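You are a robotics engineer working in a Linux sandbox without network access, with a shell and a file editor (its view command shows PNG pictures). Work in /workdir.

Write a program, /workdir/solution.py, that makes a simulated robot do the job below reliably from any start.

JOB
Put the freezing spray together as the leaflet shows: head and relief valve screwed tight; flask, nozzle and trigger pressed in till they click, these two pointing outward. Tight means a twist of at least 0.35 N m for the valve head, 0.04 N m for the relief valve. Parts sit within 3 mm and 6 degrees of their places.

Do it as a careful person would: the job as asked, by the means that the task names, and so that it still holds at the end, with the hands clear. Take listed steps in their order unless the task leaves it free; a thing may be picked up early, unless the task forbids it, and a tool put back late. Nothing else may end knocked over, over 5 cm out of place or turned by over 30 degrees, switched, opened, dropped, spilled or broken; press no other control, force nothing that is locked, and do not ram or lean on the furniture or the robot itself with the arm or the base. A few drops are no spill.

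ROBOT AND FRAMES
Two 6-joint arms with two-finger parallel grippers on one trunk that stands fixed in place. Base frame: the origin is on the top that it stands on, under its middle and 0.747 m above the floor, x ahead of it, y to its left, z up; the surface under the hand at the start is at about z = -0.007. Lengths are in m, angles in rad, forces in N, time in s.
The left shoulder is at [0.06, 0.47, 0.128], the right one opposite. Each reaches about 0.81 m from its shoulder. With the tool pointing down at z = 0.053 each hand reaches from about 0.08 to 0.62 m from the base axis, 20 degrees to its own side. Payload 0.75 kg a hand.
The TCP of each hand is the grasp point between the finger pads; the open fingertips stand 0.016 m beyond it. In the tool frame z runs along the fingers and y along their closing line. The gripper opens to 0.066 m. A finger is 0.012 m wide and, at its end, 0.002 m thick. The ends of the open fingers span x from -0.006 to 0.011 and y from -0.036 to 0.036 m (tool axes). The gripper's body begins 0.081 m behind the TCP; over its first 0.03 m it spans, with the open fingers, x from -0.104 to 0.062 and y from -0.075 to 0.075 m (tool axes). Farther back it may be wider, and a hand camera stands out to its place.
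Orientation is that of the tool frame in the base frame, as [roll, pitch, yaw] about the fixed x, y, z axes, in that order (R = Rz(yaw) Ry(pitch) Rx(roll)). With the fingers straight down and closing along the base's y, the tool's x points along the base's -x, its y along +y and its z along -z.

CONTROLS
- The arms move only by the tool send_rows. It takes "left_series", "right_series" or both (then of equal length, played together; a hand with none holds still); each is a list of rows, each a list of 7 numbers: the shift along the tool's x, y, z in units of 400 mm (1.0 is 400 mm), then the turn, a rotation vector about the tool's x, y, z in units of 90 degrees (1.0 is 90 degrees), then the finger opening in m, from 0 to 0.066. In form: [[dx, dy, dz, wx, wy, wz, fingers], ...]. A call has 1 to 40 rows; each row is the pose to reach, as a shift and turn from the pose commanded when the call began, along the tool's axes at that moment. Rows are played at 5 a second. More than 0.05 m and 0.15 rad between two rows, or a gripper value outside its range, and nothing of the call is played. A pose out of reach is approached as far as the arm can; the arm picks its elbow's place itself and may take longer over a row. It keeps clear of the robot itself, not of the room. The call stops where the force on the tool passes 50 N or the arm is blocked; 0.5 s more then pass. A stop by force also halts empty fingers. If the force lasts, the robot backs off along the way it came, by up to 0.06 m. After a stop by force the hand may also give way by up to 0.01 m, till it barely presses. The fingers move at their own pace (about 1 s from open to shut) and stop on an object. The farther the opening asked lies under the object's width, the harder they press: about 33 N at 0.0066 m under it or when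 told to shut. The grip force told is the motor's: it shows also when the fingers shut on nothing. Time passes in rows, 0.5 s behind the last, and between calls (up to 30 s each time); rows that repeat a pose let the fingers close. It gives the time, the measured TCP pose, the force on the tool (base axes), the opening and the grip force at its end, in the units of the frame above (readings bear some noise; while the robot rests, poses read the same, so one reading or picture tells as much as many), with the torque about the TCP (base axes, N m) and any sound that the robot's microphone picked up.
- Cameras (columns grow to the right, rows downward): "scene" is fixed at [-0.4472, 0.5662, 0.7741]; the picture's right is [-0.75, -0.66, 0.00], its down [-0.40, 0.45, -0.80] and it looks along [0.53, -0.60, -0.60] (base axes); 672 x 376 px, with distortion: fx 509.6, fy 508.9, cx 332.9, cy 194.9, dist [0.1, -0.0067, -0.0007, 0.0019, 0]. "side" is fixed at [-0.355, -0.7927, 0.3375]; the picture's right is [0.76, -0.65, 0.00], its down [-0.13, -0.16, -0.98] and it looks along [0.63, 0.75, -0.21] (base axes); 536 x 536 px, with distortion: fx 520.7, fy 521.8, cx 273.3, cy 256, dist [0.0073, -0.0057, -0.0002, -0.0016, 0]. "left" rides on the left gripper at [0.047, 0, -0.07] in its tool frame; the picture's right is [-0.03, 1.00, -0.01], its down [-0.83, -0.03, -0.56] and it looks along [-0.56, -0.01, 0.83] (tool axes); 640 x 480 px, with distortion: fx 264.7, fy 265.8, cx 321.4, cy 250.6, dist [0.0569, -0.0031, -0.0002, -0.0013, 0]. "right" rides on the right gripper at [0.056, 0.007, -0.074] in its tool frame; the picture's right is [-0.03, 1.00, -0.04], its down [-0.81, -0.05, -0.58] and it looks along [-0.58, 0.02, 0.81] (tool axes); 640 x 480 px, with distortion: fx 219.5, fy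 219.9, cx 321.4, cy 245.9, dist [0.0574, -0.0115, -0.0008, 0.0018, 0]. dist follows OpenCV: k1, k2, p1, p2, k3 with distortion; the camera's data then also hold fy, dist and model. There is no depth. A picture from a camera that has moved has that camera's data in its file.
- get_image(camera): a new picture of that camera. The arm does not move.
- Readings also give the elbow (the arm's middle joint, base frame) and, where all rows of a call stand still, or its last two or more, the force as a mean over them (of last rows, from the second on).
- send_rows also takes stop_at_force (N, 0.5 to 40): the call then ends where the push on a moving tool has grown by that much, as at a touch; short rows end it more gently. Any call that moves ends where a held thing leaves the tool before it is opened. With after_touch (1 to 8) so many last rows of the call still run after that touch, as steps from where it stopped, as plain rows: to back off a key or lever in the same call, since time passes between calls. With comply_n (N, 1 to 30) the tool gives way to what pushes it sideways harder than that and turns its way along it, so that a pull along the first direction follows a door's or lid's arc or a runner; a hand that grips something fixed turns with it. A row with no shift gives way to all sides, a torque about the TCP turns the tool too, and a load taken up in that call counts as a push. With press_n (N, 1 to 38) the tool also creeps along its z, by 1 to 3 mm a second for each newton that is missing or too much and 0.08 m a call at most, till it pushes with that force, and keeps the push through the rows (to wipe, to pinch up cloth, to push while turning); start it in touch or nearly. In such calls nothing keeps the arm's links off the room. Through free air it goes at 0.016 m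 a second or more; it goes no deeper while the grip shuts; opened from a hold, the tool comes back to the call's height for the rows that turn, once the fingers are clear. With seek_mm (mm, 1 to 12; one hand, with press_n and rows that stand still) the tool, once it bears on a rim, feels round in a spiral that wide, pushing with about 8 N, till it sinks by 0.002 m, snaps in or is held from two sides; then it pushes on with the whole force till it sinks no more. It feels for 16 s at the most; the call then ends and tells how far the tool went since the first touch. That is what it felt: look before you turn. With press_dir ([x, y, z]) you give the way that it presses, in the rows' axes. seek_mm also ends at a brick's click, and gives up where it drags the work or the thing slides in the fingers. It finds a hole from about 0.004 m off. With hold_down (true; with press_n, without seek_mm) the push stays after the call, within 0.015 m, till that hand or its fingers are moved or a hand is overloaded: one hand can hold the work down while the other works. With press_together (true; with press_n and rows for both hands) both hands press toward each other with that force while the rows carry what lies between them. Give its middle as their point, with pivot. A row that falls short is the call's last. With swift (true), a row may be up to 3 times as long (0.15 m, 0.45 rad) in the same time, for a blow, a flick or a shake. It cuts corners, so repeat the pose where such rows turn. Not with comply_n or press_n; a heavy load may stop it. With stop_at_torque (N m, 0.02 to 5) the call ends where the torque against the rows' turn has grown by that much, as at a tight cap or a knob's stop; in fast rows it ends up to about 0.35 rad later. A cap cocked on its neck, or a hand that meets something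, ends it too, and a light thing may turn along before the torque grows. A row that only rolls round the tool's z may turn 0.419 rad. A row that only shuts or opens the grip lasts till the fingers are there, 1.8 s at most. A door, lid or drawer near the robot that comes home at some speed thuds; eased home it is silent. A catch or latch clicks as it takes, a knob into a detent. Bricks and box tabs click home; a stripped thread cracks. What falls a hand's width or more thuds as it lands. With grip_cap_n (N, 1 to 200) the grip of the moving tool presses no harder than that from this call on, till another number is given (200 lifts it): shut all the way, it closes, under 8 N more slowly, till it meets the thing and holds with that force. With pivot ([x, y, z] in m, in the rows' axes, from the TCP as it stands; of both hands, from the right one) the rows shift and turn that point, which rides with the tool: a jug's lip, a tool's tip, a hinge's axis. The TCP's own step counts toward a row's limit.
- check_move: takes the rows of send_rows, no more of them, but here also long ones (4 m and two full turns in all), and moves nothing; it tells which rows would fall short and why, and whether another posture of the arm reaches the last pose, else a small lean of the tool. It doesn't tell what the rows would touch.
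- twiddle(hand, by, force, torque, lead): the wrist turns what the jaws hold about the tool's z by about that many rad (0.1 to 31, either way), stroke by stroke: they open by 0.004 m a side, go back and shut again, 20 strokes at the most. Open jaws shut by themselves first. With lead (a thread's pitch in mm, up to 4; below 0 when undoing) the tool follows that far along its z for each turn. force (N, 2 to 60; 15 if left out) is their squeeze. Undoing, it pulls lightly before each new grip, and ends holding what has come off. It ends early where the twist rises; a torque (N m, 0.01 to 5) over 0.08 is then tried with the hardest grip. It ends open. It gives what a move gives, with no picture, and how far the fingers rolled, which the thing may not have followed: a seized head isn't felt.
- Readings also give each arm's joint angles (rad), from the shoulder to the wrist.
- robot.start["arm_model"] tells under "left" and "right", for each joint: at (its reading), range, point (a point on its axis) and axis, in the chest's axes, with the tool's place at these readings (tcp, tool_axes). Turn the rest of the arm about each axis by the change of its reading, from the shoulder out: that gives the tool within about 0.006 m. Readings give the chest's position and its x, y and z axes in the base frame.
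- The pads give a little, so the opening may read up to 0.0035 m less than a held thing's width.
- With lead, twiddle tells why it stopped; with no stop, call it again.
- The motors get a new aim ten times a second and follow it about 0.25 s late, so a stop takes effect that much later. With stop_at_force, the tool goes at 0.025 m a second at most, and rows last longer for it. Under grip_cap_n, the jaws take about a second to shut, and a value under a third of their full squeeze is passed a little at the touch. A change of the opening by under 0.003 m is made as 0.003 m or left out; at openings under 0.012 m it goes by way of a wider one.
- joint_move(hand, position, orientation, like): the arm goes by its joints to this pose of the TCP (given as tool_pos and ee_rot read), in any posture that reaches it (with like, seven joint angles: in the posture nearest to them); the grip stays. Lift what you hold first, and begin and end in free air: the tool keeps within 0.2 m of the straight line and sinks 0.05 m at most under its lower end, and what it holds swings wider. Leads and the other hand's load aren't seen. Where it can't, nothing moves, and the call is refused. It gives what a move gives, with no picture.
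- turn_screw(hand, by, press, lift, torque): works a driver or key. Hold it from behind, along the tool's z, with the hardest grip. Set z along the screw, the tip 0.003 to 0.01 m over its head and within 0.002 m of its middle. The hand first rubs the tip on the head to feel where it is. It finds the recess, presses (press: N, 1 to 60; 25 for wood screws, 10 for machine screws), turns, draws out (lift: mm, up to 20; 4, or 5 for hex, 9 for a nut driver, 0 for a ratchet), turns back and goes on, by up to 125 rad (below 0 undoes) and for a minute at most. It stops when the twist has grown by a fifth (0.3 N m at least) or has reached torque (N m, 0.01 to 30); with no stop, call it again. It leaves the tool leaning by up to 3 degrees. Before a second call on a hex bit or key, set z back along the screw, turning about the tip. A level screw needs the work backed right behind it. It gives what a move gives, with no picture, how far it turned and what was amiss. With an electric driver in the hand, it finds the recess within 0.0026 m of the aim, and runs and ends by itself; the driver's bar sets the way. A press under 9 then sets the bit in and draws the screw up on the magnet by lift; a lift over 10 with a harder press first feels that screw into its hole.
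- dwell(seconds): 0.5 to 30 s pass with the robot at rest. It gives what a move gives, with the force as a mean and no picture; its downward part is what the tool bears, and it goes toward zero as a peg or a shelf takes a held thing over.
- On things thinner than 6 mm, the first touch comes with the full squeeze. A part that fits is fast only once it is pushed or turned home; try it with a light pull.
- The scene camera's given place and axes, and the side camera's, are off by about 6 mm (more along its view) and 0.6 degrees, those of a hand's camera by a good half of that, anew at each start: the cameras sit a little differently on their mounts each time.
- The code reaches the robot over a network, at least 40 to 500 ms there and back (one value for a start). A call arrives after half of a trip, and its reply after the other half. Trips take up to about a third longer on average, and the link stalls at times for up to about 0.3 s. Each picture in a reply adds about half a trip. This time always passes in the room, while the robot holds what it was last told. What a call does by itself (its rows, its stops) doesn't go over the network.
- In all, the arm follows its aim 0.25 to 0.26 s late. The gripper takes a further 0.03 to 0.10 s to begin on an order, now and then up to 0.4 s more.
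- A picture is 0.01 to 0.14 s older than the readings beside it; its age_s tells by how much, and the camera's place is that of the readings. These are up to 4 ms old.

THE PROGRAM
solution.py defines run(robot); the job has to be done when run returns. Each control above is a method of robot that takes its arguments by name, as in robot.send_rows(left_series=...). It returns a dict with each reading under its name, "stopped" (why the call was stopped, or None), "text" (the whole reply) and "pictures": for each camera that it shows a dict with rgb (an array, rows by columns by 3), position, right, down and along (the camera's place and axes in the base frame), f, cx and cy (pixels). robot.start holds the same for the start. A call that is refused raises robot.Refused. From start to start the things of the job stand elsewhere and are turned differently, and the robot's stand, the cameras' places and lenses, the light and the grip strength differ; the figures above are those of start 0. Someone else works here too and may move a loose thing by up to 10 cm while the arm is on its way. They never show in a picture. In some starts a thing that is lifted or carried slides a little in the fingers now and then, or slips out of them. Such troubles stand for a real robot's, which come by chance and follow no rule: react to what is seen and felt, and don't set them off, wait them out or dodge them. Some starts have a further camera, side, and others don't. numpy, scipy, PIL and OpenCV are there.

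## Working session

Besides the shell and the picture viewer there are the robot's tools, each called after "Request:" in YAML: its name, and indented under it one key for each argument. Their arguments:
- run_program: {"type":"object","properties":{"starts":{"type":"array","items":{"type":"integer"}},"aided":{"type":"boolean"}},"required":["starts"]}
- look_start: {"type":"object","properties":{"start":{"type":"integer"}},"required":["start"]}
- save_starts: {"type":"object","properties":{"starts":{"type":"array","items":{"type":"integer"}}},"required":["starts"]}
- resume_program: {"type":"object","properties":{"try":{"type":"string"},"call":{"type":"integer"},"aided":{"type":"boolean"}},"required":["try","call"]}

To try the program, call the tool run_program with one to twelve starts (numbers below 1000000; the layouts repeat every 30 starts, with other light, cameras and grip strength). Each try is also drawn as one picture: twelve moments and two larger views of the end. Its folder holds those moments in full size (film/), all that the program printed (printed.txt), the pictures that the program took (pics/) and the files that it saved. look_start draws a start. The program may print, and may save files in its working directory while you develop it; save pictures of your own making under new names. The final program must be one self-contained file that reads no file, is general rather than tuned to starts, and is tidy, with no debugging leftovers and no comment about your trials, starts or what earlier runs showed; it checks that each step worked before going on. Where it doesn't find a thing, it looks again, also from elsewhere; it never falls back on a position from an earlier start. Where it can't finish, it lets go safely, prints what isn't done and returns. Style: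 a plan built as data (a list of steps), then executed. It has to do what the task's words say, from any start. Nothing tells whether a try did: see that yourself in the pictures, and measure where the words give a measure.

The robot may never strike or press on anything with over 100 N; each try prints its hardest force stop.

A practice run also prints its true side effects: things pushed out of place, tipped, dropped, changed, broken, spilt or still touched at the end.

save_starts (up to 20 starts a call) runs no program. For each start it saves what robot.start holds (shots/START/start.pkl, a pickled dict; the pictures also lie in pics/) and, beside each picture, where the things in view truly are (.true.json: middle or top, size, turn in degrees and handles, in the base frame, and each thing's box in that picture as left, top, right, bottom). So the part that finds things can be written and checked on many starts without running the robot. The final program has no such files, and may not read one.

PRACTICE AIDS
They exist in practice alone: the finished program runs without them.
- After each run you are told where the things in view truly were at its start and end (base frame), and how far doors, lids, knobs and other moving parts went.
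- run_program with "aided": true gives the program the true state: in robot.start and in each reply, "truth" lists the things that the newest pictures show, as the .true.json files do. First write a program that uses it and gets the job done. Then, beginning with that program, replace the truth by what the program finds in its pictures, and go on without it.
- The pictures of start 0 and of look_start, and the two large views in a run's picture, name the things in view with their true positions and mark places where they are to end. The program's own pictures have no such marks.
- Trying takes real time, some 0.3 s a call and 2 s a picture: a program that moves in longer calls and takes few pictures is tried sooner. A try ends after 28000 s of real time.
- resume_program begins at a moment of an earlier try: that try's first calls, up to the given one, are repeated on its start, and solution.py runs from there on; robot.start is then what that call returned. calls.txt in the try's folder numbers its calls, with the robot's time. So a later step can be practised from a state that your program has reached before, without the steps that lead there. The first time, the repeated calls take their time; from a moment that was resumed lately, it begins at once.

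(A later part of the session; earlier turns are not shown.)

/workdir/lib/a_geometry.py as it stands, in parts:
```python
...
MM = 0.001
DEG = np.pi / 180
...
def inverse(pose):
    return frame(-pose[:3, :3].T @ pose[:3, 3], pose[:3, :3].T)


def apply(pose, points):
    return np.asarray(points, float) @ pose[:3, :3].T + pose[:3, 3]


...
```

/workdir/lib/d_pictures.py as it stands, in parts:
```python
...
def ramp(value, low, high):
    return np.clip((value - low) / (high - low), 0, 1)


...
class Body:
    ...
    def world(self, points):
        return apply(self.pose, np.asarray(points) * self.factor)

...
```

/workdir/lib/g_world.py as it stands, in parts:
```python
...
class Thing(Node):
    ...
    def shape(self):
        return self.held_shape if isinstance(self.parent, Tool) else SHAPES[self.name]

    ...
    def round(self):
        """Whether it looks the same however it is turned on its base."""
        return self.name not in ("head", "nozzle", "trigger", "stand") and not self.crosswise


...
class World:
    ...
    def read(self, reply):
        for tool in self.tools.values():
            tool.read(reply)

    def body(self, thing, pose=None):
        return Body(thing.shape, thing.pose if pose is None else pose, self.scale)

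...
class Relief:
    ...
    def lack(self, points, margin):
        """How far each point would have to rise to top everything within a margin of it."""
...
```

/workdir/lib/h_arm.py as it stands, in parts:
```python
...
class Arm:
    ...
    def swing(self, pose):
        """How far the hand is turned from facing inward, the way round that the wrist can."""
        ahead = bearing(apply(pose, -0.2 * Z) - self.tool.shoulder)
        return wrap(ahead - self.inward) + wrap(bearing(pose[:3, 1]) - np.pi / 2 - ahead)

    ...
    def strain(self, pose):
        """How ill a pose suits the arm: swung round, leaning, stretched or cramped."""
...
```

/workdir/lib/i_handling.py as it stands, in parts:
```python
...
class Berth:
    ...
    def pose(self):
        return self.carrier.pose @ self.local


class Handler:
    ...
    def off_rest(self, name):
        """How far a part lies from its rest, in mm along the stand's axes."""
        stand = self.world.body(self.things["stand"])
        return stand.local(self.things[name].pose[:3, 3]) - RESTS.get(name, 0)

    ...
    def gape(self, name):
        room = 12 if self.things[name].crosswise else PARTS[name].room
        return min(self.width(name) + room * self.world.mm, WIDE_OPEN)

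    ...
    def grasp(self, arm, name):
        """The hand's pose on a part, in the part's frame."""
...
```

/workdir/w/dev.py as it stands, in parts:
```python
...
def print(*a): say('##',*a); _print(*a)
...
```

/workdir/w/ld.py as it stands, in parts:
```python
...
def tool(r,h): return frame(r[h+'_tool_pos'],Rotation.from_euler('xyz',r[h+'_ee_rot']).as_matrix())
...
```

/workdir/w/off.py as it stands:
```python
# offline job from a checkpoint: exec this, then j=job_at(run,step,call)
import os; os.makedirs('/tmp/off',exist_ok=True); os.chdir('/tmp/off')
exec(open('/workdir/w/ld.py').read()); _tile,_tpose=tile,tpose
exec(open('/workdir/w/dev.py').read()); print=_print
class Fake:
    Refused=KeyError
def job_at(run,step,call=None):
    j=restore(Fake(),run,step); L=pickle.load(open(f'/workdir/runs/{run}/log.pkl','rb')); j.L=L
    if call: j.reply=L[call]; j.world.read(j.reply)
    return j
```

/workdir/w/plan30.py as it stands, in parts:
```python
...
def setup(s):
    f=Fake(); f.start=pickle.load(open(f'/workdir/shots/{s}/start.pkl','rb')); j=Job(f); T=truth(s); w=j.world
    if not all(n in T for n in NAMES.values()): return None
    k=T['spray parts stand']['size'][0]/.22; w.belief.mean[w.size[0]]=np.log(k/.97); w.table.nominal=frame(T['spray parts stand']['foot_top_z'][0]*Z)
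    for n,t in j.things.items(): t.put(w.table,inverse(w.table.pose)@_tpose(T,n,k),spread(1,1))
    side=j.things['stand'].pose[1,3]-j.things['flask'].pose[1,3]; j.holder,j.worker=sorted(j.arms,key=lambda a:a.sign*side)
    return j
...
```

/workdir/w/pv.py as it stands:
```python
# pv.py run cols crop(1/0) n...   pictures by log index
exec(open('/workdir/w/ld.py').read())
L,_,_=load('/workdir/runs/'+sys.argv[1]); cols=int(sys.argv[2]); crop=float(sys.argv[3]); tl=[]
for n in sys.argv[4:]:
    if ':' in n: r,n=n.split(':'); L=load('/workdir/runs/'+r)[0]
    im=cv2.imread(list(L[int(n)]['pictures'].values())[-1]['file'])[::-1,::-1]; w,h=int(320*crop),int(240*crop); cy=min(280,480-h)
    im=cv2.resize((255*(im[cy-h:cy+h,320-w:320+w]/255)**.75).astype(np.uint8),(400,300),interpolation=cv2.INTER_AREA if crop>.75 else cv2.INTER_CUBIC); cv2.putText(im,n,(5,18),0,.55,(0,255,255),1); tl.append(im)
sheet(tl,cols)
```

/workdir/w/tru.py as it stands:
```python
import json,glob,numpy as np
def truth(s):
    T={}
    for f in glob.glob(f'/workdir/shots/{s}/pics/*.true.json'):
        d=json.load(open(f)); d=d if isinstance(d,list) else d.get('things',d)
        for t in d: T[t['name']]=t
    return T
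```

```bash
cd /workdir && export OMP_NUM_THREADS=1 OPENBLAS_NUM_THREADS=1
cat > w/t2.py <<'E'
import sys; sys.argv=sys.argv[:1]
exec(open('/workdir/w/plan30.py').read().split("if __name__")[0])
for s in (11,13,22,23,26):
    j=setup(s); a=j.worker; t=j.things['nozzle']; g=j.grasp(a,'nozzle'); P=t.pose@g
    print(s,j.off_rest('nozzle').round(),'lean',(g[:3,2]*100).round(),'swing',round(a.swing(P)/DEG),truth(s)['spray nozzle'].get('tilt'),truth(s)['spray nozzle']['foot_top_z'])
E
python w/t2.py; grep -H "in hand nozzle" runs/0[789]*/log.txt | awk -F'start' '{split($2,a,"/"); m=a[1]%30; if(m==11||m==13||m==22||m==23||m==26) print m, $0}' | cut -c1-150; sed -n 1,60p lib/g_world.py
```

```text
11 [ 54. -15.  -1.] lean [  0. -50. -87.] swing -35 1 [0.027, 0.063]
13 [ 33. -18.  -0.] lean [  0. -34. -94.] swing 44 0 [0.027, 0.062]
22 [11. -3. -0.] lean [   0.    0. -100.] swing -16 0 [0.022, 0.058]
23 [44. 21.  0.] lean [   0.    0. -100.] swing -100 0 [0.021, 0.056]
26 [56.  1.  0.] lean [  0. -34. -94.] swing -6 0 [0.023, 0.058]
22 runs/077_start22/log.txt:in hand nozzle swing -16 [ 0.3 -0.   0.8] [-0.6 -0.3] op -0.5
23 runs/077_start23/log.txt:in hand nozzle swing -99 [0.4 0.  0.6] [-0.7 -0.2] op -0.7
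11 runs/078_start131/log.txt:in hand nozzle swing 142 [-3.9 -3.8  3.7] [-6.2 29.2] op -0.9
13 runs/078_start133/log.txt:in hand nozzle swing 41 [ 0.3  0.1 -0.3] [-0.1 -0.4] op -0.7
11 runs/081_start161/log.txt:in hand nozzle swing 144 [-0.8 -3.4  3.1] [-5.9 28.8] op -0.8
23 runs/081_start173/log.txt:in hand nozzle swing -100 [ 0.1 -0.1 -0.3] [-0.9  0.4] op -0.8
22 runs/085_start202/log.txt:in hand nozzle swing -16 [-0.2 -0.2 -0.6] [0.2 0.1] op -0.8
22 runs/085_start202/log.txt:in hand nozzle swing -37 [ 0.5 -0.1 -0.7] [0.2 0.1] op -0.8
22 runs/085_start202/log.txt:in hand nozzle swing -5 [-33.9  -8.9   8.8] [ 0.1 57.3] op -1.4
11 runs/093_start251/log.txt:in hand nozzle swing -35 [ 0.3 -0.  -0.9] [ 1.6 -0.7] op 2.3
11 runs/093_start251/log.txt:in hand nozzle swing -157 [35.3  8.4  7.5] [ -1.2 -57.2] op -1.3
11 runs/093_start251/log.txt:in hand nozzle swing -67 [0.3 0.8 5. ] [ 0.8 -1. ] op -0.6
13 runs/095_start283/log.txt:in hand nozzle swing 45 [ 0.9 -0.1  4.8] [-4.1  1.3] op -0.8
22 runs/095_start292/log.txt:in hand nozzle swing -16 [-0.3 -0.2 -0.3] [-0.4  0.9] op -0.7
22 runs/095_start292/log.txt:in hand nozzle swing -38 [-0.2 -0.1 -0.3] [0.5 0.2] op -0.8


# ---------------------------------------------------------------- the scene

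TRUNK = Body(TRUNK_SHAPE, np.eye(4))


class Thing(Node):
    """A part of the spray, or the stand. It has no parent while its place is unknown."""

    def __init__(self, belief, name):
        super().__init__(belief)
        self.name, self.held_shape = name, SHAPES[name]

    @property
    def shape(self):
        return self.held_shape if isinstance(self.parent, Tool) else SHAPES[self.name]

    @property
    def crosswise(self):
        """Whether it has fallen over, or lies across the fingers."""
        return self.name in SIDE_HOLDS and abs(self.local[2, 2]) < 0.75

    @property
    def round(self):
        """Whether it looks the same however it is turned on its base."""
        return self.name not in ("head", "nozzle", "trigger", "stand") and not self.crosswise


class Camera(Node):
    """A hand's camera. The dark grey fingers show how it sits, its exposure and its colour cast."""

    def __init__(self, belief, tool, data):
        picture, hand = Picture(data), tool.body(np.eye(4))
        super().__init__(belief, tool, inverse(tool.stated) @ picture.stated, spread(2.6, 0.2))
        slopes = -carried(self.local_slopes(), -self.local[:3, 3])
        prior = slopes @ belief.cov @ slopes.T + np.diag(spread(0.15, 0.1) ** 2)
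        fit = Fit(picture, self.local, hand, (), prior)
        if fit.support > 0.6:
            belief.update(slopes, prior, fit.information, fit.pull)
        points = np.vstack([(solid.points + solid.points.mean(0)) / 2
                            for solid in hand.shape.solids if solid.colour == "black"])
        rgb = remap(picture.rgb, picture.project(apply(inverse(self.local), hand.world(points))))
        grey = rgb[rgb.sum(1) <= np.percentile(rgb.sum(1), 70)].mean(0) + 1
        exposure = grey.mean() / np.clip(grey.mean(), 15, 38)
        self.cast = exposure * np.clip(grey / grey.mean(), 0.8, 1.2)


class View:
    """A hand camera's picture with the readings at which it was taken."""

    def __init__(self, camera, reply, data):
        self.camera, self.reply, self.picture = camera, reply, Picture(data, camera.cast)

    def colours(self, points):
        pixels = self.picture.project(apply(inverse(self.camera.pose), points))
        return remap(self.picture.rgb, pixels)


class World:
```

```bash
cd /workdir && export OMP_NUM_THREADS=1 OPENBLAS_NUM_THREADS=1
cat > w/t2.py <<'E'
import sys; sys.argv=sys.argv[:1]
exec(open('/workdir/w/plan30.py').read().split("if __name__")[0])
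for s in (11,13,22,23,26):
    j=setup(s); a=j.worker; t=j.things['nozzle']
    def rm(arm,name,poses):
        relief = j.world.relief(arm.tool, t); hand = arm.tool.body(opening=j.gape(name)).shape.points * MM
        for pose in poses:
            print('  ',(inverse(t.pose)@pose)[1,2].round(2),[round(float(ramp(relief.lack(apply(pose, hand), m), -m, 0).sum()*(0.004 / m) ** 2),1) for m in (0.004, 0.01, 0.024)],round(arm.strain(pose),1),[round(relief.lack(apply(pose,hand),m*MM).max()*1000,1) for m in(2,4,6)])
        return poses[0]
    j.roomiest=rm; print(s); j.grasp(a,'nozzle')
E
python w/t2.py; n=$(grep -n "== 16" runs/093_start251/log.txt | head -1 | cut -d: -f1); sed -n "$n,+110p" runs/093_start251/log.txt | cut -c1-210
```

```text
11
   0.0 [0.0, 2.6, 2.9] 441.3 [np.float64(-42.8), np.float64(-42.8), np.float64(-5.6)]
   -0.5 [0.0, 2.9, 2.6] 32.4 [np.float64(-25.0), np.float64(-20.5), np.float64(-17.5)]
   -0.34 [0.0, 2.6, 2.5] 148.3 [np.float64(-29.2), np.float64(-24.4), np.float64(-19.6)]
   0.34 [0.0, 1.1, 2.8] 515.6 [np.float64(-21.2), np.float64(-11.7), np.float64(-11.7)]
   0.5 [0.0, 0.7, 4.0] 521.0 [np.float64(-20.5), np.float64(-14.5), np.float64(-11.5)]
13
   0.0 [0.0, 3.3, 3.0] 0.3 [np.float64(-44.0), np.float64(-20.2), np.float64(6.1)]
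   -0.5 [0.0, 1.6, 2.4] 4.3 [np.float64(-14.0), np.float64(-9.4), np.float64(-4.7)]
   -0.34 [0.0, 1.4, 2.4] 2.2 [np.float64(-16.1), np.float64(-9.4), np.float64(-2.8)]
   0.34 [0.0, 3.4, 2.6] 2.2 [np.float64(-35.9), np.float64(-29.3), np.float64(5.6)]
   0.5 [5.0, 3.9, 2.6] 4.3 [np.float64(-25.0), np.float64(7.0), np.float64(7.2)]
22
   0.0 [0.0, 0.0, 1.2] 0.0 [np.float64(-22.6), np.float64(-22.6), np.float64(-22.6)]
   -0.5 [0.0, 0.0, 1.6] 4.0 [np.float64(-21.6), np.float64(-20.8), np.float64(-20.8)]
   -0.34 [0.0, 0.0, 1.0] 1.9 [np.float64(-23.2), np.float64(-23.2), np.float64(-23.2)]
   0.34 [0.0, 0.0, 1.2] 1.9 [np.float64(-30.8), np.float64(-30.8), np.float64(-30.8)]
   0.5 [0.0, 0.0, 1.4] 4.0 [np.float64(-32.8), np.float64(-32.8), np.float64(-32.8)]
23
   0.0 [0.0, 2.1, 3.2] 1.5 [np.float64(-42.4), np.float64(-42.4), np.float64(-42.4)]
   -0.5 [0.0, 1.6, 2.3] 5.5 [np.float64(-23.3), np.float64(-17.1), np.float64(-9.3)]
   -0.34 [0.0, 1.4, 2.4] 3.4 [np.float64(-26.0), np.float64(-17.7), np.float64(-9.4)]
   0.34 [0.0, 2.5, 3.3] 3.4 [np.float64(-31.0), np.float64(-27.7), np.float64(-24.3)]
   0.5 [0.0, 2.8, 4.6] 5.5 [np.float64(-24.9), np.float64(-21.8), np.float64(-17.1)]
26
   0.0 [1.8, 4.2, 3.1] 0.0 [np.float64(-11.3), np.float64(0.1), np.float64(5.0)]
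   -0.5 [0.0, 2.5, 2.5] 4.0 [np.float64(-13.9), np.float64(-9.4), np.float64(-4.9)]
   -0.34 [0.0, 2.5, 2.4] 1.9 [np.float64(-12.6), np.float64(-7.8), np.float64(-3.0)]
   0.34 [0.9, 3.6, 2.7] 1.9 [np.float64(-25.3), np.float64(-0.5), np.float64(5.1)]
   0.5 [2.0, 4.1, 4.6] 4.0 [np.float64(-21.3), np.float64(1.4), np.float64(6.6)]
== 16 mount trigger call 772 real 3757 k 0.955
  773 t1071.0  {right: 14} [ 127.7 -275.2  146.8] F [2.9, 11.2, 3.8] T [-0.38, 0.15, -0.03] op66.0 g0.1
  774 t1071.8 joint_mover {} [ 128.2 -275.3  146.8] F [0.2, 4.3, 3.4] T [-0.26, -0.03, -0.03] op66.0 g0.1
    fit 775r foot sup0.70 seen0.52 len186 m1.4 [ 2.5  0.8  0.  -0.2 -0.2 -0.1]
    fit 775r stand sup0.96 seen0.73 len1002 m0.7 [-0.8 -0.4  0.1 -0.   0.   0.2]
    fit 775r nozzle sup0.71 seen0.84 len341 m1.0 [-0.2  0.6  1.   0.6  0.   0.8]
    fit 775r trigger sup0.97 seen0.94 len221 m3.0 [-1.1  0.3  0.  -0.1 -0.3  4.9]
  776 t1073.9  {right: 4} [ 124.4 -272.4  108.7] F [1.1, -0.2, 7.8] T [-0.47, 0.04, -0.02] op27.9 g0.0
    fit 777r trigger sup0.98 seen0.94 len285 m1.9 [-0.3  0.5  0.1  0.1  0.4  0.9]
  778 t1075.3  {right: 3} [ 123.4 -271.8   99. ] F [-2.2, -2.0, 1.3] T [0.24, -0.15, 0.03] op27.9 g0.1
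  779 t1076.3  {right: 2} [ 123.6 -271.9   99.1] F [-0.5, 3.0, -5.6] T [-0.19, -0.04, -0.01] op27.9 g0.0
  780 t1077.3  {right: 2} [ 123.7 -271.6  101. ] F [0.7, 6.9, -3.0] T [-0.33, 0.18, -0.11] op27.9 g0.0
  781 t1078.3  {right: 2} [ 124.4 -271.8  101.1] F [-3.6, -3.5, 3.6] T [-0.44, 0.21, -0.06] op27.9 g0.1
  782 t1079.9  {right: 5} [ 124.5 -272.5   77.4] F [-1.2, 0.8, 7.5] T [-0.51, 0.06, 0.02] op27.9 g0.1
    fit 783r trigger sup0.91 seen0.94 len362 m1.3 [ 0.2  0.2 -0.3  0.2  0.1  0.4]
  784 t1081.1  {right: 2} [ 125.3 -270.9   75.4] F [-1.7, -1.0, 7.3] T [-0.47, 0.05, 0.04] op27.9 g0.1
  785 t1082.1  {right: 2} [ 124.9 -271.3   74.3] F [-2.2, -2.1, 1.3] T [0.21, -0.18, 0.05] op27.9 g0.1
  786 t1083.5  {right: 4} [ 125.  -271.6   74.3] F [0.0, 6.6, 4.2] T [-0.41, 0.03, -0.01] op12.3 g32.9
    fit 787r trigger sup0.97 seen0.83 len341 m0.6 [ 0.1  0.2  0.2 -0.3  0.4 -0.5]
    fit 787r trigger sup0.97 seen0.83 len341 m0.6 [ 0.1  0.2  0.2 -0.3  0.4 -0.5]
    fit 787r trigger sup0.97 seen0.83 len341 m0.6 [ 0.1  0.2  0.2 -0.3  0.4 -0.5]
  788 t1085.7  {right: 6} [ 125.5 -272.2   98.7] F [0.5, 2.2, -9.9] T [0.47, -0.14, 0.0] op12.3 g33.1
    fit 789r trigger sup0.96 seen0.89 len375 m0.6 [ 0.  -0.   0.2  0.4  0.1 -0.1]
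in hand trigger swing 11 [-0.7 -0.1 -0.1] [ 0.3 -0. ] op -0.9
  790 t1090.3  {right: 19} [116.  -64.9 193.1] F [-1.9, -15.4, -6.7] T [0.43, -0.09, 0.02] op12.3 g32.9
    fit 791r trigger sup0.95 seen0.89 len376 m1.5 [-0.2  0.1  0.6  0.3 -0.4 -0. ]
    fit 791r trigger sup0.97 seen0.89 len376 m1.3 [-0.4  0.   0.9  0.4 -0.6 -0.1]
    fit 791r trigger sup0.97 seen0.89 len376 m1.3 [-0.4  0.   0.9  0.4 -0.6 -0.1]
    fit 791r foot sup0.74 seen0.37 len285 m0.4 [-0.1  0.1  0.5  0.1 -0.1  0. ]
    fit 791r sleeve sup0.89 seen0.39 len251 m0.9 [-0.3 -0.1  0.9 -0.2 -0.2  0. ]
    fit 791r head sup0.93 seen0.54 len330 m1.7 [ 0.2  0.2 -1.   0.2 -0.6 -0.3]
  792 t1095.2  {right: 17} [111.3  -1.  209.4] F [-1.2, -21.5, -9.6] T [0.48, -0.09, 0.04] op12.3 g32.6
    fit 793r trigger sup0.93 seen0.89 len376 m0.6 [-0.1 -0.   0.1  0.1  0.1  0.1]
    fit 793r foot sup0.91 seen0.25 len214 m0.4 [-0.3  0.2  0.2  0.   0.  -0. ]
    fit 793r sleeve sup0.89 seen0.20 len112 m0.4 [-0.1 -0.1  0.   0.1 -0.1 -0. ]
    fit 793r head sup0.86 seen0.38 len202 m0.7 [ 0.2 -0.1 -0.4 -0.   0.   0.1]
  794 t1097.2  {right: 4} [110.9  -1.2 192.1] F [0.7, 9.6, 3.9] T [0.03, -0.03, 0.0] op12.3 g33.0
  795 t1098.2  {right: 2} [110.8  -1.2 192.1] F [-0.7, -8.4, 4.3] T [0.02, 0.04, 0.0] op12.3 g33.2
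  796 t1099.2  {right: 2} [110.7  -1.2 192.1] F [-0.8, -16.3, 1.2] T [0.5, 0.02, 0.05] op12.3 g33.0
  797 t1100.2  {right: 2} [110.7  -1.1 192.1] F [-1.6, -4.6, 9.5] T [0.08, -0.13, -0.03] op12.3 g33.1
  798 t1101.2  {right: 2} [109.7  -1.1 190.7] F [-1.5, -15.9, 4.3] T [0.49, 0.0, 0.05] op12.3 g33.0
  799 t1102.2  {right: 2} [108.   -1.3 187.9] F [1.0, 17.3, 17.3] T [-0.51, 0.07, 0.03] op12.3 g33.3
    fit 800r trigger sup0.08 seen0.88 len367 m1.3 [-0.1  0.2 -0.  -0.1 -0.1 -0.1]
    fit 800r trigger sup0.28 seen0.85 len352 m3.6 [ 0.1  0.8 -0.2 -0.1 -0.4 -0.9]
    fit 800r trigger sup0.90 seen0.91 len314 m2.4 [  3.7   1.4   0.9   8.6 -20.3  -3. ]
    fit 800r trigger sup0.90 seen0.91 len314 m2.4 [  3.7   1.4   0.9   8.6 -20.3  -3. ]
    fit 800r foot sup0.81 seen0.32 len268 m0.6 [-0.2 -0.2 -0.1 -0.   0.  -0. ]
    fit 800r sleeve sup0.64 seen0.36 len210 m1.0 [-0.3 -0.1  0.7  0.2 -0.1 -0. ]
    fit 800r head sup0.83 seen0.41 len227 m0.8 [-0.1 -0.1 -0.3 -0.1 -0.  -0.1]
    fit 800r valve sup0.81 seen0.78 len80 m0.7 [-0.1  0.1 -0.4 -0.1 -0.2  0. ]
  801 t1105.4  {right: 6} [110.2  -1.3 173.5] F [-7.8, -24.2, -5.4] T [0.36, -0.25, -0.18] op12.3 g33.3
  802 t1106.4  {right: 2} [110.5  -0.8 173.4] F [6.1, 23.6, 7.5] T [-0.38, 0.17, 0.1] op12.3 g33.1
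  803 t1107.4  {right: 2} [110.9  -1.  173.7] F [1.9, 9.5, -1.4] T [-0.04, 0.12, -0.05] op12.3 g32.8
  804 t1108.4  {right: 2} [111.2  -0.8 174. ] F [5.9, 26.7, 6.2] T [-0.43, 0.19, 0.12] op12.3 g32.9
  805 t1109.4  {right: 2} [111.2  -1.  174.8] F [2.0, 13.4, -1.7] T [0.3, -0.25, -0.19] op12.3 g32.8
  806 t1110.4  {right: 2} [111.   -1.1 175.9] F [-0.2, 3.1, -5.5] T [0.0, -0.08, -0.04] op12.3 g33.1
  807 t1111.4  {right: 2} [111.   -1.1 175.9] F [0.5, 3.6, -5.7] T [0.02, -0.14, -0.04] op12.3 g33.4
  808 t1112.4  {right: 2} [111.2  -0.9 176.7] F [4.1, 17.0, 1.0] T [-0.41, 0.19, 0.14] op12.3 g33.3
  809 t1113.4  {right: 2} [111.3  -0.9 179.5] F [0.9, 6.2, -4.0] T [0.31, -0.13, -0.11] op12.3 g32.6
  810 t1114.4  {right: 2} [111.5  -0.2 180.1] F [-4.3, -17.3, -4.7] T [0.13, -0.12, 0.0] op12.3 g33.5
  811 t1115.4  {right: 2} [110.9   0.2 178.1] F [-6.3, -25.9, -7.1] T [0.46, 0.02, -0.14] op12.3 g33.2
  812 t1116.4  {right: 2} [111.5  -1.4 175.3] F [6.2, 27.0, 6.1] T [-0.41, 0.15, 0.17] op12.3 g33.5
  813 t1117.4  {right: 2} [111.2  -1.4 170.3] F [5.3, 17.7, 11.7] T [-0.4, 0.15, 0.09] op12.3 g33.2
  814 t1118.4  {right: 2} [111.2  -1.3 169.9] F [1.9, 2.2, 6.6] T [-0.4, 0.18, 0.1] op12.3 g32.7
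  815 t1119.3  {right: 2} [111.1  -1.3 167.7] F [2.0, 4.2, 9.3] T [-0.42, 0.13, 0.16] op12.3 g33.1
  816 t1120.3  {right: 2} [111.2  -1.3 167.3] F [-1.2, -4.6, 4.4] T [-0.34, 0.0, 0.11] op12.3 g32.9
  817 t1121.5  {right: 2} [111.5  -0.9 166. ] F [-2.3, -9.2, 3.8] T [0.17, -0.17, -0.12] op12.3 g32.7
  818 t1122.5  {right: 2} [111.4  -1.1 164.4] F [3.7, 15.1, 13.1] T [-0.49, 0.03, 0.13] op12.3 g33.1
  819 t1123.5  {right: 2} [111.5  -0.9 164.4] F [4.9, 13.5, 14.6] T [-0.54, 0.1, 0.1] op12.3 g33.0
  820 t1124.5  {right: 2} [111.5  -0.8 164.3] F [0.9, -2.6, 9.6] T [0.21, 0.15, -0.03] op12.3 g33.0
sink left -1.5 False
  821 t1125.7  {right: 3} [111.5  -0.9 164.3] F [4.4, 18.2, 17.2] T [-0.5, 0.27, 0.11] op12.3 g33.0
  822 t1126.9  {right: 3} [111.6  -0.5 162.8] F [1.0, 6.9, 14.1] T [-0.52, 0.35, 0.12] op12.3 g32.9 heard: snap
  823 t1128.1  {right: 3} [111.6  -0.6 162.8] F [4.7, 19.5, 8.4] T [-0.33, 0.02, 0.08] op12.3 g33.5
  824 t1129.5  {right: 4} [111.7  -0.4 162.8] F [1.9, 2.1, -0.3] T [-0.1, 0.08, 0.05] op28.3 g0.2
  825 t1131.3  {right: 6} [110.2  -8.3 199.9] F [-1.2, 0.1, -7.7] T [0.4, -0.22, -0.16] op28.3 g0.1
  826 t1135.0  {right: 15} [109.6 -86.8 205.6] F [2.8, 16.2, 5.4] T [-0.47, 0.2, -0.01] op28.3 g0.1
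  827 t1136.3  {right: 4} [110.3 -87.  205.5] F [-1.1, -2.6, -4.8] T [0.32, -0.15, -0.02] op66.0 g0.1
    fit 828r foot sup0.64 seen0.46 len266 m0.4 [-0.   0.5 -0.  -0.1  0.   0. ]
    fit 828r sleeve sup0.69 seen0.42 len203 m1.0 [ 0.1 -0.2  0.9 -0.3  0.2  0. ]
    fit 828r head sup0.76 seen0.64 len282 m1.1 [-0.1 -0.9  1.3  0.   0.   0.7]
    fit 828r valve sup0.91 seen1.00 len64 m0.5 [ 0.   0.3 -0.5 -0.  -0.1  0. ]
    fit 828r trigger sup0.93 seen0.88 len247 m1.9 [-0.   0.1 -1.1  0.3 -0.5 -1.4]
yaw -1.8 trigger[-0.1 -0.1  0.3]y-3t0
seen trigger[-0.1 -0.1 -0.5]t0 / trigger[-0.1 -0.1  0.3]y-3t0 
true trigger[-0.1 -0.1  0.3]y-3t0
== 17 mount nozzle call 828 real 3939 k 0.955
  829 t1140.0  {right: 10} [  85.3 -295.9  141.6] F [-0.1, 11.3, 2.4] T [0.23, -0.17, 0.02] op66.0 g0.1
  830 t1140.9 joint_mover {} [  85.9 -295.9  141.7] F [-1.6, 5.3, 2.7] T [-0.23, -0.07, 0.02] op66.0 g0.0
    fit 831r foot sup0.83 seen0.25 len91 m0.5 [-0.5 -0.   0.6 -0.1  0.1  0. ]
    fit 831r stand sup0.90 seen0.76 len964 m1.3 [-0.1 -1.1  0.3 -0.   0.2 -0.3]
    fit 831r nozzle sup0.71 seen0.91 len374 m1.4 [-1.  -1.3  0.1  0.3  0.3 -0.3]
  832 t1143.0  {right: 5} [  82.1 -299.1   98.3] F [2.1, -1.7, 7.1] T [-0.52, 0.0, 0.09] op20.5 g0.2
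    fit 833r nozzle sup0.63 seen0.91 len476 m0.5 [-0.1  0.   0.2  0.2  0.2 -0.1]
  834 t1144.5  {right: 3} [  82.2 -298.9   90.8] F [1.5, -1.3, 7.8] T [-0.46, -0.01, 0.07] op20.5 g0.1
  835 t1145.5  {right: 2} [  81.5 -297.7   92.5] F [-0.4, 9.5, 0.3] T [-0.44, -0.01, 0.02] op20.5 g0.1
  836 t1146.5  {right: 2} [  83.2 -297.1   92.5] F [-0.3, 0.9, 3.2] T [-0.3, 0.11, 0.01] op20.5 g0.0
  837 t1148.1  {right: 5} [  81.8 -299.7   69.2] F [0.2, -0.2, 8.7] T [-0.48, 0.03, 0.03] op20.5 g0.0
    fit 838r nozzle sup0.68 seen0.89 len567 m1.2 [-0.9 -0.8  0.2  0.2  0.1 -0.1]
  839 t1149.4  {right: 2} [  82.1 -298.    67. ] F [2.1, -1.3, 7.9] T [-0.5, -0.01, 0.12] op20.5 g0.0
  840 t1150.4  {right: 2} [  80.4 -298.3   66.5] F [3.4, 6.7, 1.0] T [-0.02, 0.05, -0.02] op20.5 g0.0
  841 t1151.4  {right: 2} [  80.7 -297.9   66.5] F [-0.6, 2.8, 4.4] T [-0.47, -0.01, 0.04] op20.5 g0.1
  842 t1152.8  {right: 4} [  80.9 -298.3   66.2] F [3.6, 10.0, 0.3] T [-0.07, -0.07, 0.07] op7.5 g33.2
    fit 843r nozzle sup0.78 seen0.72 len516 m0.8 [ 0.2 -0.3  0.2  0.4  0.1 -0.9]
    fit 843r nozzle sup0.78 seen0.72 len513 m1.1 [-0.1 -0.6  0.6  1.4 -0.4 -0.8]
    fit 843r nozzle sup0.78 seen0.72 len513 m1.1 [-0.1 -0.6  0.6  1.4 -0.4 -0.8]
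  844 t1155.2  {right: 6} [  82.  -299.4   89.2] F [-1.1, 3.0, -10.7] T [0.47, -0.05, -0.01] op7.5 g33.0
    fit 845r nozzle sup0.76 seen0.74 len522 m0.7 [-0.2 -0.  -0.2 -0.3  0.5  0. ]
in hand nozzle swing -35 [ 0.3 -0.  -0.9] [ 1.6 -0.7] op 2.3
  846 t1161.5  {right: 27} [173.3 -42.2 211.2] F [-5.7, -17.1, -7.6] T [0.4, -0.19, -0.04] op7.5 g32.8
    fit 847r nozzle sup0.74 seen0.72 len514 m0.7 [-0.1 -0.1  0.3 -0.1  0.2  0.2]
```

```bash
cd /workdir && export OMP_NUM_THREADS=1 OPENBLAS_NUM_THREADS=1; n=$(grep -n "846 t1161" runs/093_start251/log.txt | head -1 | cut -d: -f1); sed -n "$n,+125p" runs/093_start251/log.txt | grep -v "fit .* \(foot\|sleeve\|valve\|trigger\)" | cut -c1-170; python w/pv.py 093_start251 4 0.6 831 838 843 845
```

```text
  846 t1161.5  {right: 27} [173.3 -42.2 211.2] F [-5.7, -17.1, -7.6] T [0.4, -0.19, -0.04] op7.5 g32.8
    fit 847r nozzle sup0.74 seen0.72 len514 m0.7 [-0.1 -0.1  0.3 -0.1  0.2  0.2]
    fit 847r head sup0.90 seen0.50 len277 m1.4 [ 0.1  0.6 -0.6 -0.3 -0.2 -0.4]
  848 t1165.2  {right: 12} [132.5   6.9 226.1] F [-2.2, -20.0, -9.1] T [0.36, 0.04, 0.06] op7.5 g33.3
    fit 849r nozzle sup0.73 seen0.73 len517 m1.2 [ 0.4  0.1  0.4  0.2 -0.7 -0. ]
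    fit 849r head sup0.85 seen0.57 len284 m1.9 [ 0.6  0.1 -0.5 -0.1  0.2  0.2]
  850 t1167.6  {right: 4} [132.8   7.7 201.8] F [2.2, 22.9, 7.0] T [-0.45, 0.09, -0.02] op7.9 g32.9
    fit 851r nozzle sup0.78 seen0.72 len513 m1.0 [-0.2 -0.2  0.5 -0.3  0.4  0.2]
    fit 851r head sup0.89 seen0.47 len260 m1.1 [-0.   0.  -0.5 -0.1  0.2  0.2]
  852 t1169.3  {right: 2} [132.6   7.7 201.2] F [-1.2, -5.9, 0.3] T [-0.03, -0.06, -0.04] op7.9 g32.9
  853 t1170.3  {right: 2} [132.8   7.6 201.1] F [0.0, 1.5, 0.2] T [-0.23, 0.12, 0.04] op7.9 g33.2
  854 t1171.3  {right: 2} [133.    8.2 197.3] F [2.8, 22.0, 6.8] T [-0.45, 0.07, -0.04] op7.9 g32.8
  855 t1172.3  {right: 2} [132.8   7.4 192.4] F [3.5, 23.2, 6.1] T [-0.48, 0.12, -0.04] op7.9 g33.3
  856 t1173.3  {right: 2} [133.8   8.2 190.3] F [1.3, 21.1, 6.3] T [-0.45, 0.09, -0.05] op7.9 g32.7
  857 t1174.3  {right: 2} [133.9   8.  188.2] F [4.3, 20.6, 5.8] T [-0.48, 0.07, 0.05] op7.9 g32.7
  858 t1175.3  {right: 2} [133.7   7.5 184.6] F [3.4, 23.6, 5.7] T [-0.44, 0.12, 0.03] op7.9 g32.4
sink left -2.6 False
  859 t1176.5  {right: 3} [133.6   6.7 181. ] F [1.9, 7.3, 8.7] T [-0.32, 0.15, 0.02] op7.7 g33.5
  860 t1177.7  {right: 3} [133.7   6.7 180.9] F [0.0, -0.9, -1.7] T [0.28, -0.12, -0.02] op7.7 g32.4
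  861 t1179.1  {right: 4} [133.8   6.7 180.9] F [0.5, 2.7, -0.9] T [-0.2, 0.14, -0.07] op20.7 g0.0
  862 t1180.7  {right: 5} [134.8   5.8 212.9] F [-4.3, -21.6, -9.6] T [0.48, -0.14, -0.04] op20.7 g0.0
  863 t1187.0  {right: 28} [134.9   8.1 213.7] F [-4.3, -21.0, -10.2] T [0.47, -0.17, -0.02] op20.7 g0.0
    fit 864r head sup0.87 seen0.50 len277 m1.1 [ 0.1  0.2 -0.6 -0.3  0.2  0.2]
    fit 864r nozzle sup0.12 seen0.83 len450 m1.6 [ 1.  -0.5 -2.8  0.5  0.4 -3.6]
yaw -0.2 nozzle[  81.  -109.7 -150.5]y-93t90
true nozzle[  81.  -109.7 -150.5]y-93t90
## Setback (press the nozzle on, pointing outward): the nozzle is not where it was
== None recover call 864 real 4055 k 0.955
  865 t1189.4  {left: 3} [115.3  -3.5  69.8] F [-1.9, 5.0, 0.6] T [-0.37, -0.07, 0.11] op48.5 g27.6
  866 t1190.8  {right: 4, grip_cap_n: 200} [135.2   8.1 213.7] F [1.7, 10.7, 5.4] T [-0.44, 0.18, -0.02] op20.7 g0.0
  867 t1192.6  {right: 6} [136.1   8.6 224.4] F [-2.8, -22.6, -10.8] T [0.48, 0.01, -0.02] op20.7 g0.1
  868 t1194.0  {right: 4} [136.4   8.9 225.3] F [-2.1, -13.0, -8.7] T [0.21, 0.07, 0.03] op66.0 g0.1
search nozzle 1 False [16.1  0.  36.5] -0 <nozzle [0.26, -0.089, 0.004] y-71.0 t90 z[-0.004, 0.012]>
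search nozzle 1 False [16.1  0.  36.5] -0 <nozzle [0.26, -0.089, 0.004] y-71.0 t90 z[-0.004, 0.012]>
search nozzle 1 False [16.1  0.  36.5] -0 <nozzle [0.26, -0.089, 0.004] y-71.0 t90 z[-0.004, 0.012]>
== 17 mount nozzle call 869 real 4071 k 0.955
  870 t1200.5  {right: 22} [ 173.1 -382.2  220.6] F [6.2, 7.3, 4.3] T [0.27, -0.33, -0.04] op66.0 g0.0
  872 t1202.5  {right: 6} [ 176.2 -280.8  220.7] F [-3.2, -9.0, -6.1] T [-0.35, 0.14, 0.05] op66.0 g0.0
  874 t1204.4  {right: 6} [ 173.9 -180.4  222.6] F [-3.0, -10.5, -5.1] T [-0.19, 0.12, 0.05] op66.0 g0.0
  876 t1206.4  {right: 6} [176.2 -79.9 223.3] F [-2.6, -15.8, -8.2] T [0.43, -0.22, 0.05] op66.0 g0.0
search nozzle 4 False [16.1  0.  36.5] -0 <nozzle [0.26, -0.089, 0.004] y-71.0 t90 z[-0.004, 0.012]>
search nozzle 4 False [16.1  0.  36.5] -0 <nozzle [0.26, -0.089, 0.004] y-71.0 t90 z[-0.004, 0.012]>
search nozzle 4 False [16.1  0.  36.5] -0 <nozzle [0.26, -0.089, 0.004] y-71.0 t90 z[-0.004, 0.012]>
search nozzle 4 True [274.6 -57.1   2.7] -70 <nozzle [0.26, -0.089, 0.004] y-71.0 t90 z[-0.004, 0.012]>
  878 t1243.2  {right: 30} [ 253.9 -108.1   87.8] F [6.4, 11.2, -2.1] T [-0.22, 0.15, 0.12] op66.0 g0.1
  879 t1244.1 joint_mover {} [ 253.9 -108.    87.9] F [2.6, 4.8, 2.1] T [-0.36, 0.24, 0.13] op66.0 g0.0
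    fit 880r nozzle sup0.87 seen1.00 len373 m1.0 [ 1.1  0.2 -0.6  0.1 -2.  -0.6]
  881 t1252.0  {right: 34} [ 250.3 -100.2   90.1] F [-8.3, -10.9, -1.9] T [0.3, -0.38, -0.09] op66.0 g0.1
  882 t1252.8 joint_mover {} [ 250.3 -100.4   90.1] F [2.3, 3.1, -0.4] T [-0.19, 0.08, 0.06] op66.0 g0.0
    fit 883r nozzle sup0.87 seen1.00 len379 m1.3 [-0.3  1.4 -0.7  0.1  1.6  0.3]
  884 t1260.6  {right: 34} [ 252.6 -105.8   87.1] F [7.4, 13.0, -0.3] T [-0.37, 0.22, 0.2] op66.0 g0.2
  885 t1261.4 joint_mover {} [ 252.5 -105.7   87.1] F [1.4, 3.0, -0.7] T [-0.17, 0.04, 0.06] op66.0 g0.1
    fit 886r nozzle sup0.86 seen1.00 len371 m0.7 [ 0.3 -0.8 -0.2 -0.1 -0.3 -0.2]
  887 t1268.7  {right: 31} [ 250.2 -100.2   48.2] F [-0.3, -0.2, 6.0] T [-0.35, 0.29, 0.14] op16.8 g0.0
    fit 888r nozzle sup0.93 seen0.79 len345 m1.4 [0.3 0.6 0.8 0.4 0.6 0.1]
  889 t1270.2  {right: 3} [250.8 -98.6  42. ] F [0.4, 2.3, 6.9] T [-0.38, 0.25, 0.1] op16.8 g0.1
  890 t1271.2  {right: 2} [ 250.1 -101.3   41.4] F [-4.2, -6.4, -3.2] T [0.36, -0.25, -0.17] op16.8 g0.1
  891 t1272.1  {right: 2} [ 250.7 -100.3   41.8] F [0.9, 0.9, -0.6] T [-0.4, 0.25, 0.17] op16.8 g0.1
  892 t1273.7  {right: 5} [ 249.6 -100.6   23. ] F [0.2, 2.0, 6.6] T [-0.36, 0.28, 0.16] op16.8 g0.0
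    fit 893r nozzle sup0.93 seen0.80 len361 m1.1 [-0.1  0.2  0.4  0.2  0.3 -0. ]
  894 t1275.0  {right: 2} [249.8 -99.7  21.2] F [-1.5, 0.0, 6.8] T [-0.38, 0.3, 0.17] op16.8 g0.0
  895 t1276.0  {right: 2} [249.9 -99.3  19.6] F [1.9, 2.7, 6.6] T [-0.38, 0.28, 0.16] op16.8 g0.0
  896 t1277.0  {right: 2} [250.1 -99.8  18.3] F [0.6, 3.0, 6.4] T [-0.36, 0.26, 0.19] op16.8 g0.1
  897 t1278.0  {right: 2} [250.2 -99.9  17.4] F [3.0, 1.3, 9.8] T [-0.37, 0.27, 0.12] op16.6 g0.0
  898 t1279.0  {right: 2} [250.3 -99.9  17.4] F [-7.1, -12.7, 7.7] T [0.21, -0.33, -0.23] op16.6 g0.0
sink left 0.1 False
  899 t1280.4  {right: 4} [ 251.1 -100.    17.3] F [4.5, 5.5, -1.0] T [-0.36, 0.27, 0.19] op3.8 g32.9
    fit 900r nozzle sup0.93 seen0.45 len210 m2.0 [ 1.9 -0.4  0.4  0.1  0.3 -0.4]
    fit 900r nozzle sup0.93 seen0.46 len210 m1.8 [ 2.  -0.5  0.6  0.1  0.2 -0.5]
    fit 900r nozzle sup0.93 seen0.46 len210 m1.8 [ 2.  -0.5  0.6  0.1  0.2 -0.5]
  901 t1283.0  {right: 6} [251.  -99.5  40. ] F [-0.8, -0.4, -1.5] T [0.16, -0.31, -0.09] op0.0 g26.1 stopped in row 6 (right hand): the held thing left the tool; the com
  902 t1283.8 joint_mover {} [250.8 -99.9  40. ] F [1.7, 3.3, 0.4] T [-0.28, 0.14, 0.12] op0.0 g25.7
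true nozzle[  78.3 -110.2 -150.5]y-90t90
## Setback (press the nozzle on, pointing outward): stopped in row 6 (right hand): the held thing left the tool; the commanded pose is now the measured one
== None recover call 902 real 4313 k 0.955
  903 t1284.9  {left: 3} [115.3  -3.7  69.9] F [1.0, 2.4, 3.0] T [-0.22, -0.03, 0.0] op48.5 g28.1
  904 t1286.3  {right: 4, grip_cap_n: 200} [251.1 -99.8  40.1] F [1.5, 2.9, 0.5] T [-0.33, 0.2, 0.14] op12.0 g0.0
  905 t1289.0  {right: 10} [ 251.7 -101.3  173.7] F [0.9, 0.1, -9.0] T [0.4, -0.2, -0.08] op12.0 g0.0
  906 t1290.9  {right: 4} [ 251.7 -101.4  174. ] F [5.8, 7.1, 2.3] T [-0.29, 0.15, 0.06] op65.5 g0.0
search nozzle 1 False [-32.2 -31.2  22.3] 0 <nozzle [0.259, -0.09, 0.004] y-68.0 t90 z[-0.004, 0.012]>
search nozzle 1 False [-32.2 -31.2  22.3] 0 <nozzle [0.259, -0.09, 0.004] y-68.0 t90 z[-0.004, 0.012]>
search nozzle 1 False [-32.2 -31.2  22.3] 0 <nozzle [0.259, -0.09, 0.004] y-68.0 t90 z[-0.004, 0.012]>
== 17 mount nozzle call 907 real 4327 k 0.955
  908 t1295.3  {right: 14} [ 174.5 -380.   219.9] F [6.2, 8.3, 4.4] T [0.4, -0.29, -0.03] op65.5 g0.1
  910 t1297.3  {right: 6} [ 175.1 -280.   219.6] F [-3.0, -8.6, -6.4] T [-0.33, 0.32, 0.03] op65.5 g0.0
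  912 t1299.3  {right: 6} [ 172.5 -182.2  221.6] F [-2.8, -11.1, -5.1] T [-0.43, 0.14, 0.02] op65.5 g0.1
  914 t1301.2  {right: 6} [173.8 -77.7 223.1] F [-3.2, -14.9, -7.6] T [0.45, -0.23, 0.04] op65.5 g0.1
search nozzle 4 False [-32.2 -31.2  22.3] 0 <nozzle [0.259, -0.09, 0.004] y-68.0 t90 z[-0.004, 0.012]>
search nozzle 4 False [-32.2 -31.2  22.3] 0 <nozzle [0.259, -0.09, 0.004] y-68.0 t90 z[-0.004, 0.012]>
search nozzle 4 False [-32.2 -31.2  22.3] 0 <nozzle [0.259, -0.09, 0.004] y-68.0 t90 z[-0.004, 0.012]>
search nozzle 4 True [273.  -57.4   1.1] -68 <nozzle [0.259, -0.09, 0.004] y-68.0 t90 z[-0.004, 0.012]>
  916 t1338.0  {right: 30} [ 253.  -108.    86.7] F [8.6, 14.1, -0.2] T [-0.37, 0.28, 0.19] op65.5 g0.1
  917 t1338.8 joint_mover {} [ 253.  -107.8   86.6] F [-2.1, -2.8, -3.2] T [0.1, -0.2, -0.04] op65.5 g0.0
    fit 918r nozzle sup0.88 seen1.00 len372 m0.9 [-0.  -0.5  0.6 -0.1 -2.5 -0.3]
  919 t1340.9  {right: 5} [ 252.1 -107.7   45.4] F [0.0, -0.1, 4.8] T [-0.21, 0.09, 0.09] op17.2 g0.1
    fit 920r nozzle sup0.77 seen1.00 len501 m0.9 [0.3 0.  0.3 0.  0.4 0.1]
  921 t1342.4  {right: 3} [ 252.7 -107.6   39.7] F [0.7, 2.8, 7.0] T [-0.41, 0.3, 0.11] op17.2 g0.0
  922 t1344.0  {right: 5} [ 253.4 -107.8   20. ] F [1.0, 2.2, 6.8] T [-0.37, 0.27, 0.13] op17.2 g0.1
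    fit 923r nozzle sup0.86 seen1.00 len634 m1.3 [-0.2 -0.1  0.5  0.5  0.6  0.2]
  924 t1345.2  {right: 2} [ 252.7 -109.1   17.9] F [1.4, 2.5, 6.7] T [-0.36, 0.29, 0.17] op17.2 g0.1
  925 t1346.2  {right: 2} [ 252.1 -109.    16. ] F [-4.7, -6.5, 3.6] T [-0.16, 0.1, 0.1] op17.2 g0.1
  926 t1347.2  {right: 2} [ 252.8 -108.    15.2] F [3.8, 3.6, 11.2] T [-0.37, 0.26, 0.16] op16.6 g0.1
  927 t1348.2  {right: 2} [ 252.9 -108.    15.1] F [3.6, 3.8, 14.8] T [-0.35, 0.22, 0.16] op16.5 g0.1
sink left -0.1 False
  928 t1349.6  {right: 4} [ 253.3 -108.3   15.2] F [-2.5, -2.6, 0.7] T [0.25, -0.39, -0.12] op3.9 g33.6
    fit 929r nozzle sup0.85 seen0.75 len524 m1.2 [1.1 0.1 0.  0.  0.6 0. ]
    fit 929r nozzle sup0.85 seen0.76 len524 m1.1 [1.1 0.  0.  0.1 0.6 0. ]
    fit 929r nozzle sup0.85 seen0.76 len524 m1.1 [1.1 0.  0.  0.1 0.6 0. ]
  930 t1352.0  {right: 6} [ 253.9 -108.6   37.3] F [-0.7, 0.8, -10.0] T [0.33, -0.24, -0.15] op3.9 g32.7
    fit 931r nozzle sup0.88 seen0.76 len525 m0.6 [-0.1  0.   0.1  0.  -0.  -0. ]
in hand nozzle swing -157 [35.3  8.4  7.5] [ -1.2 -57.2] op -1.3
  932 t1358.8  {right: 30} [179.  -13.4 210.9] F [-4.1, -20.9, -10.0] T [0.44, -0.12, -0.02] op3.9 g33.0
    fit 933r nozzle sup0.88 seen0.76 len524 m0.9 [ 0.1 -0.1  0.1 -0.   0.1  0.1]
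```

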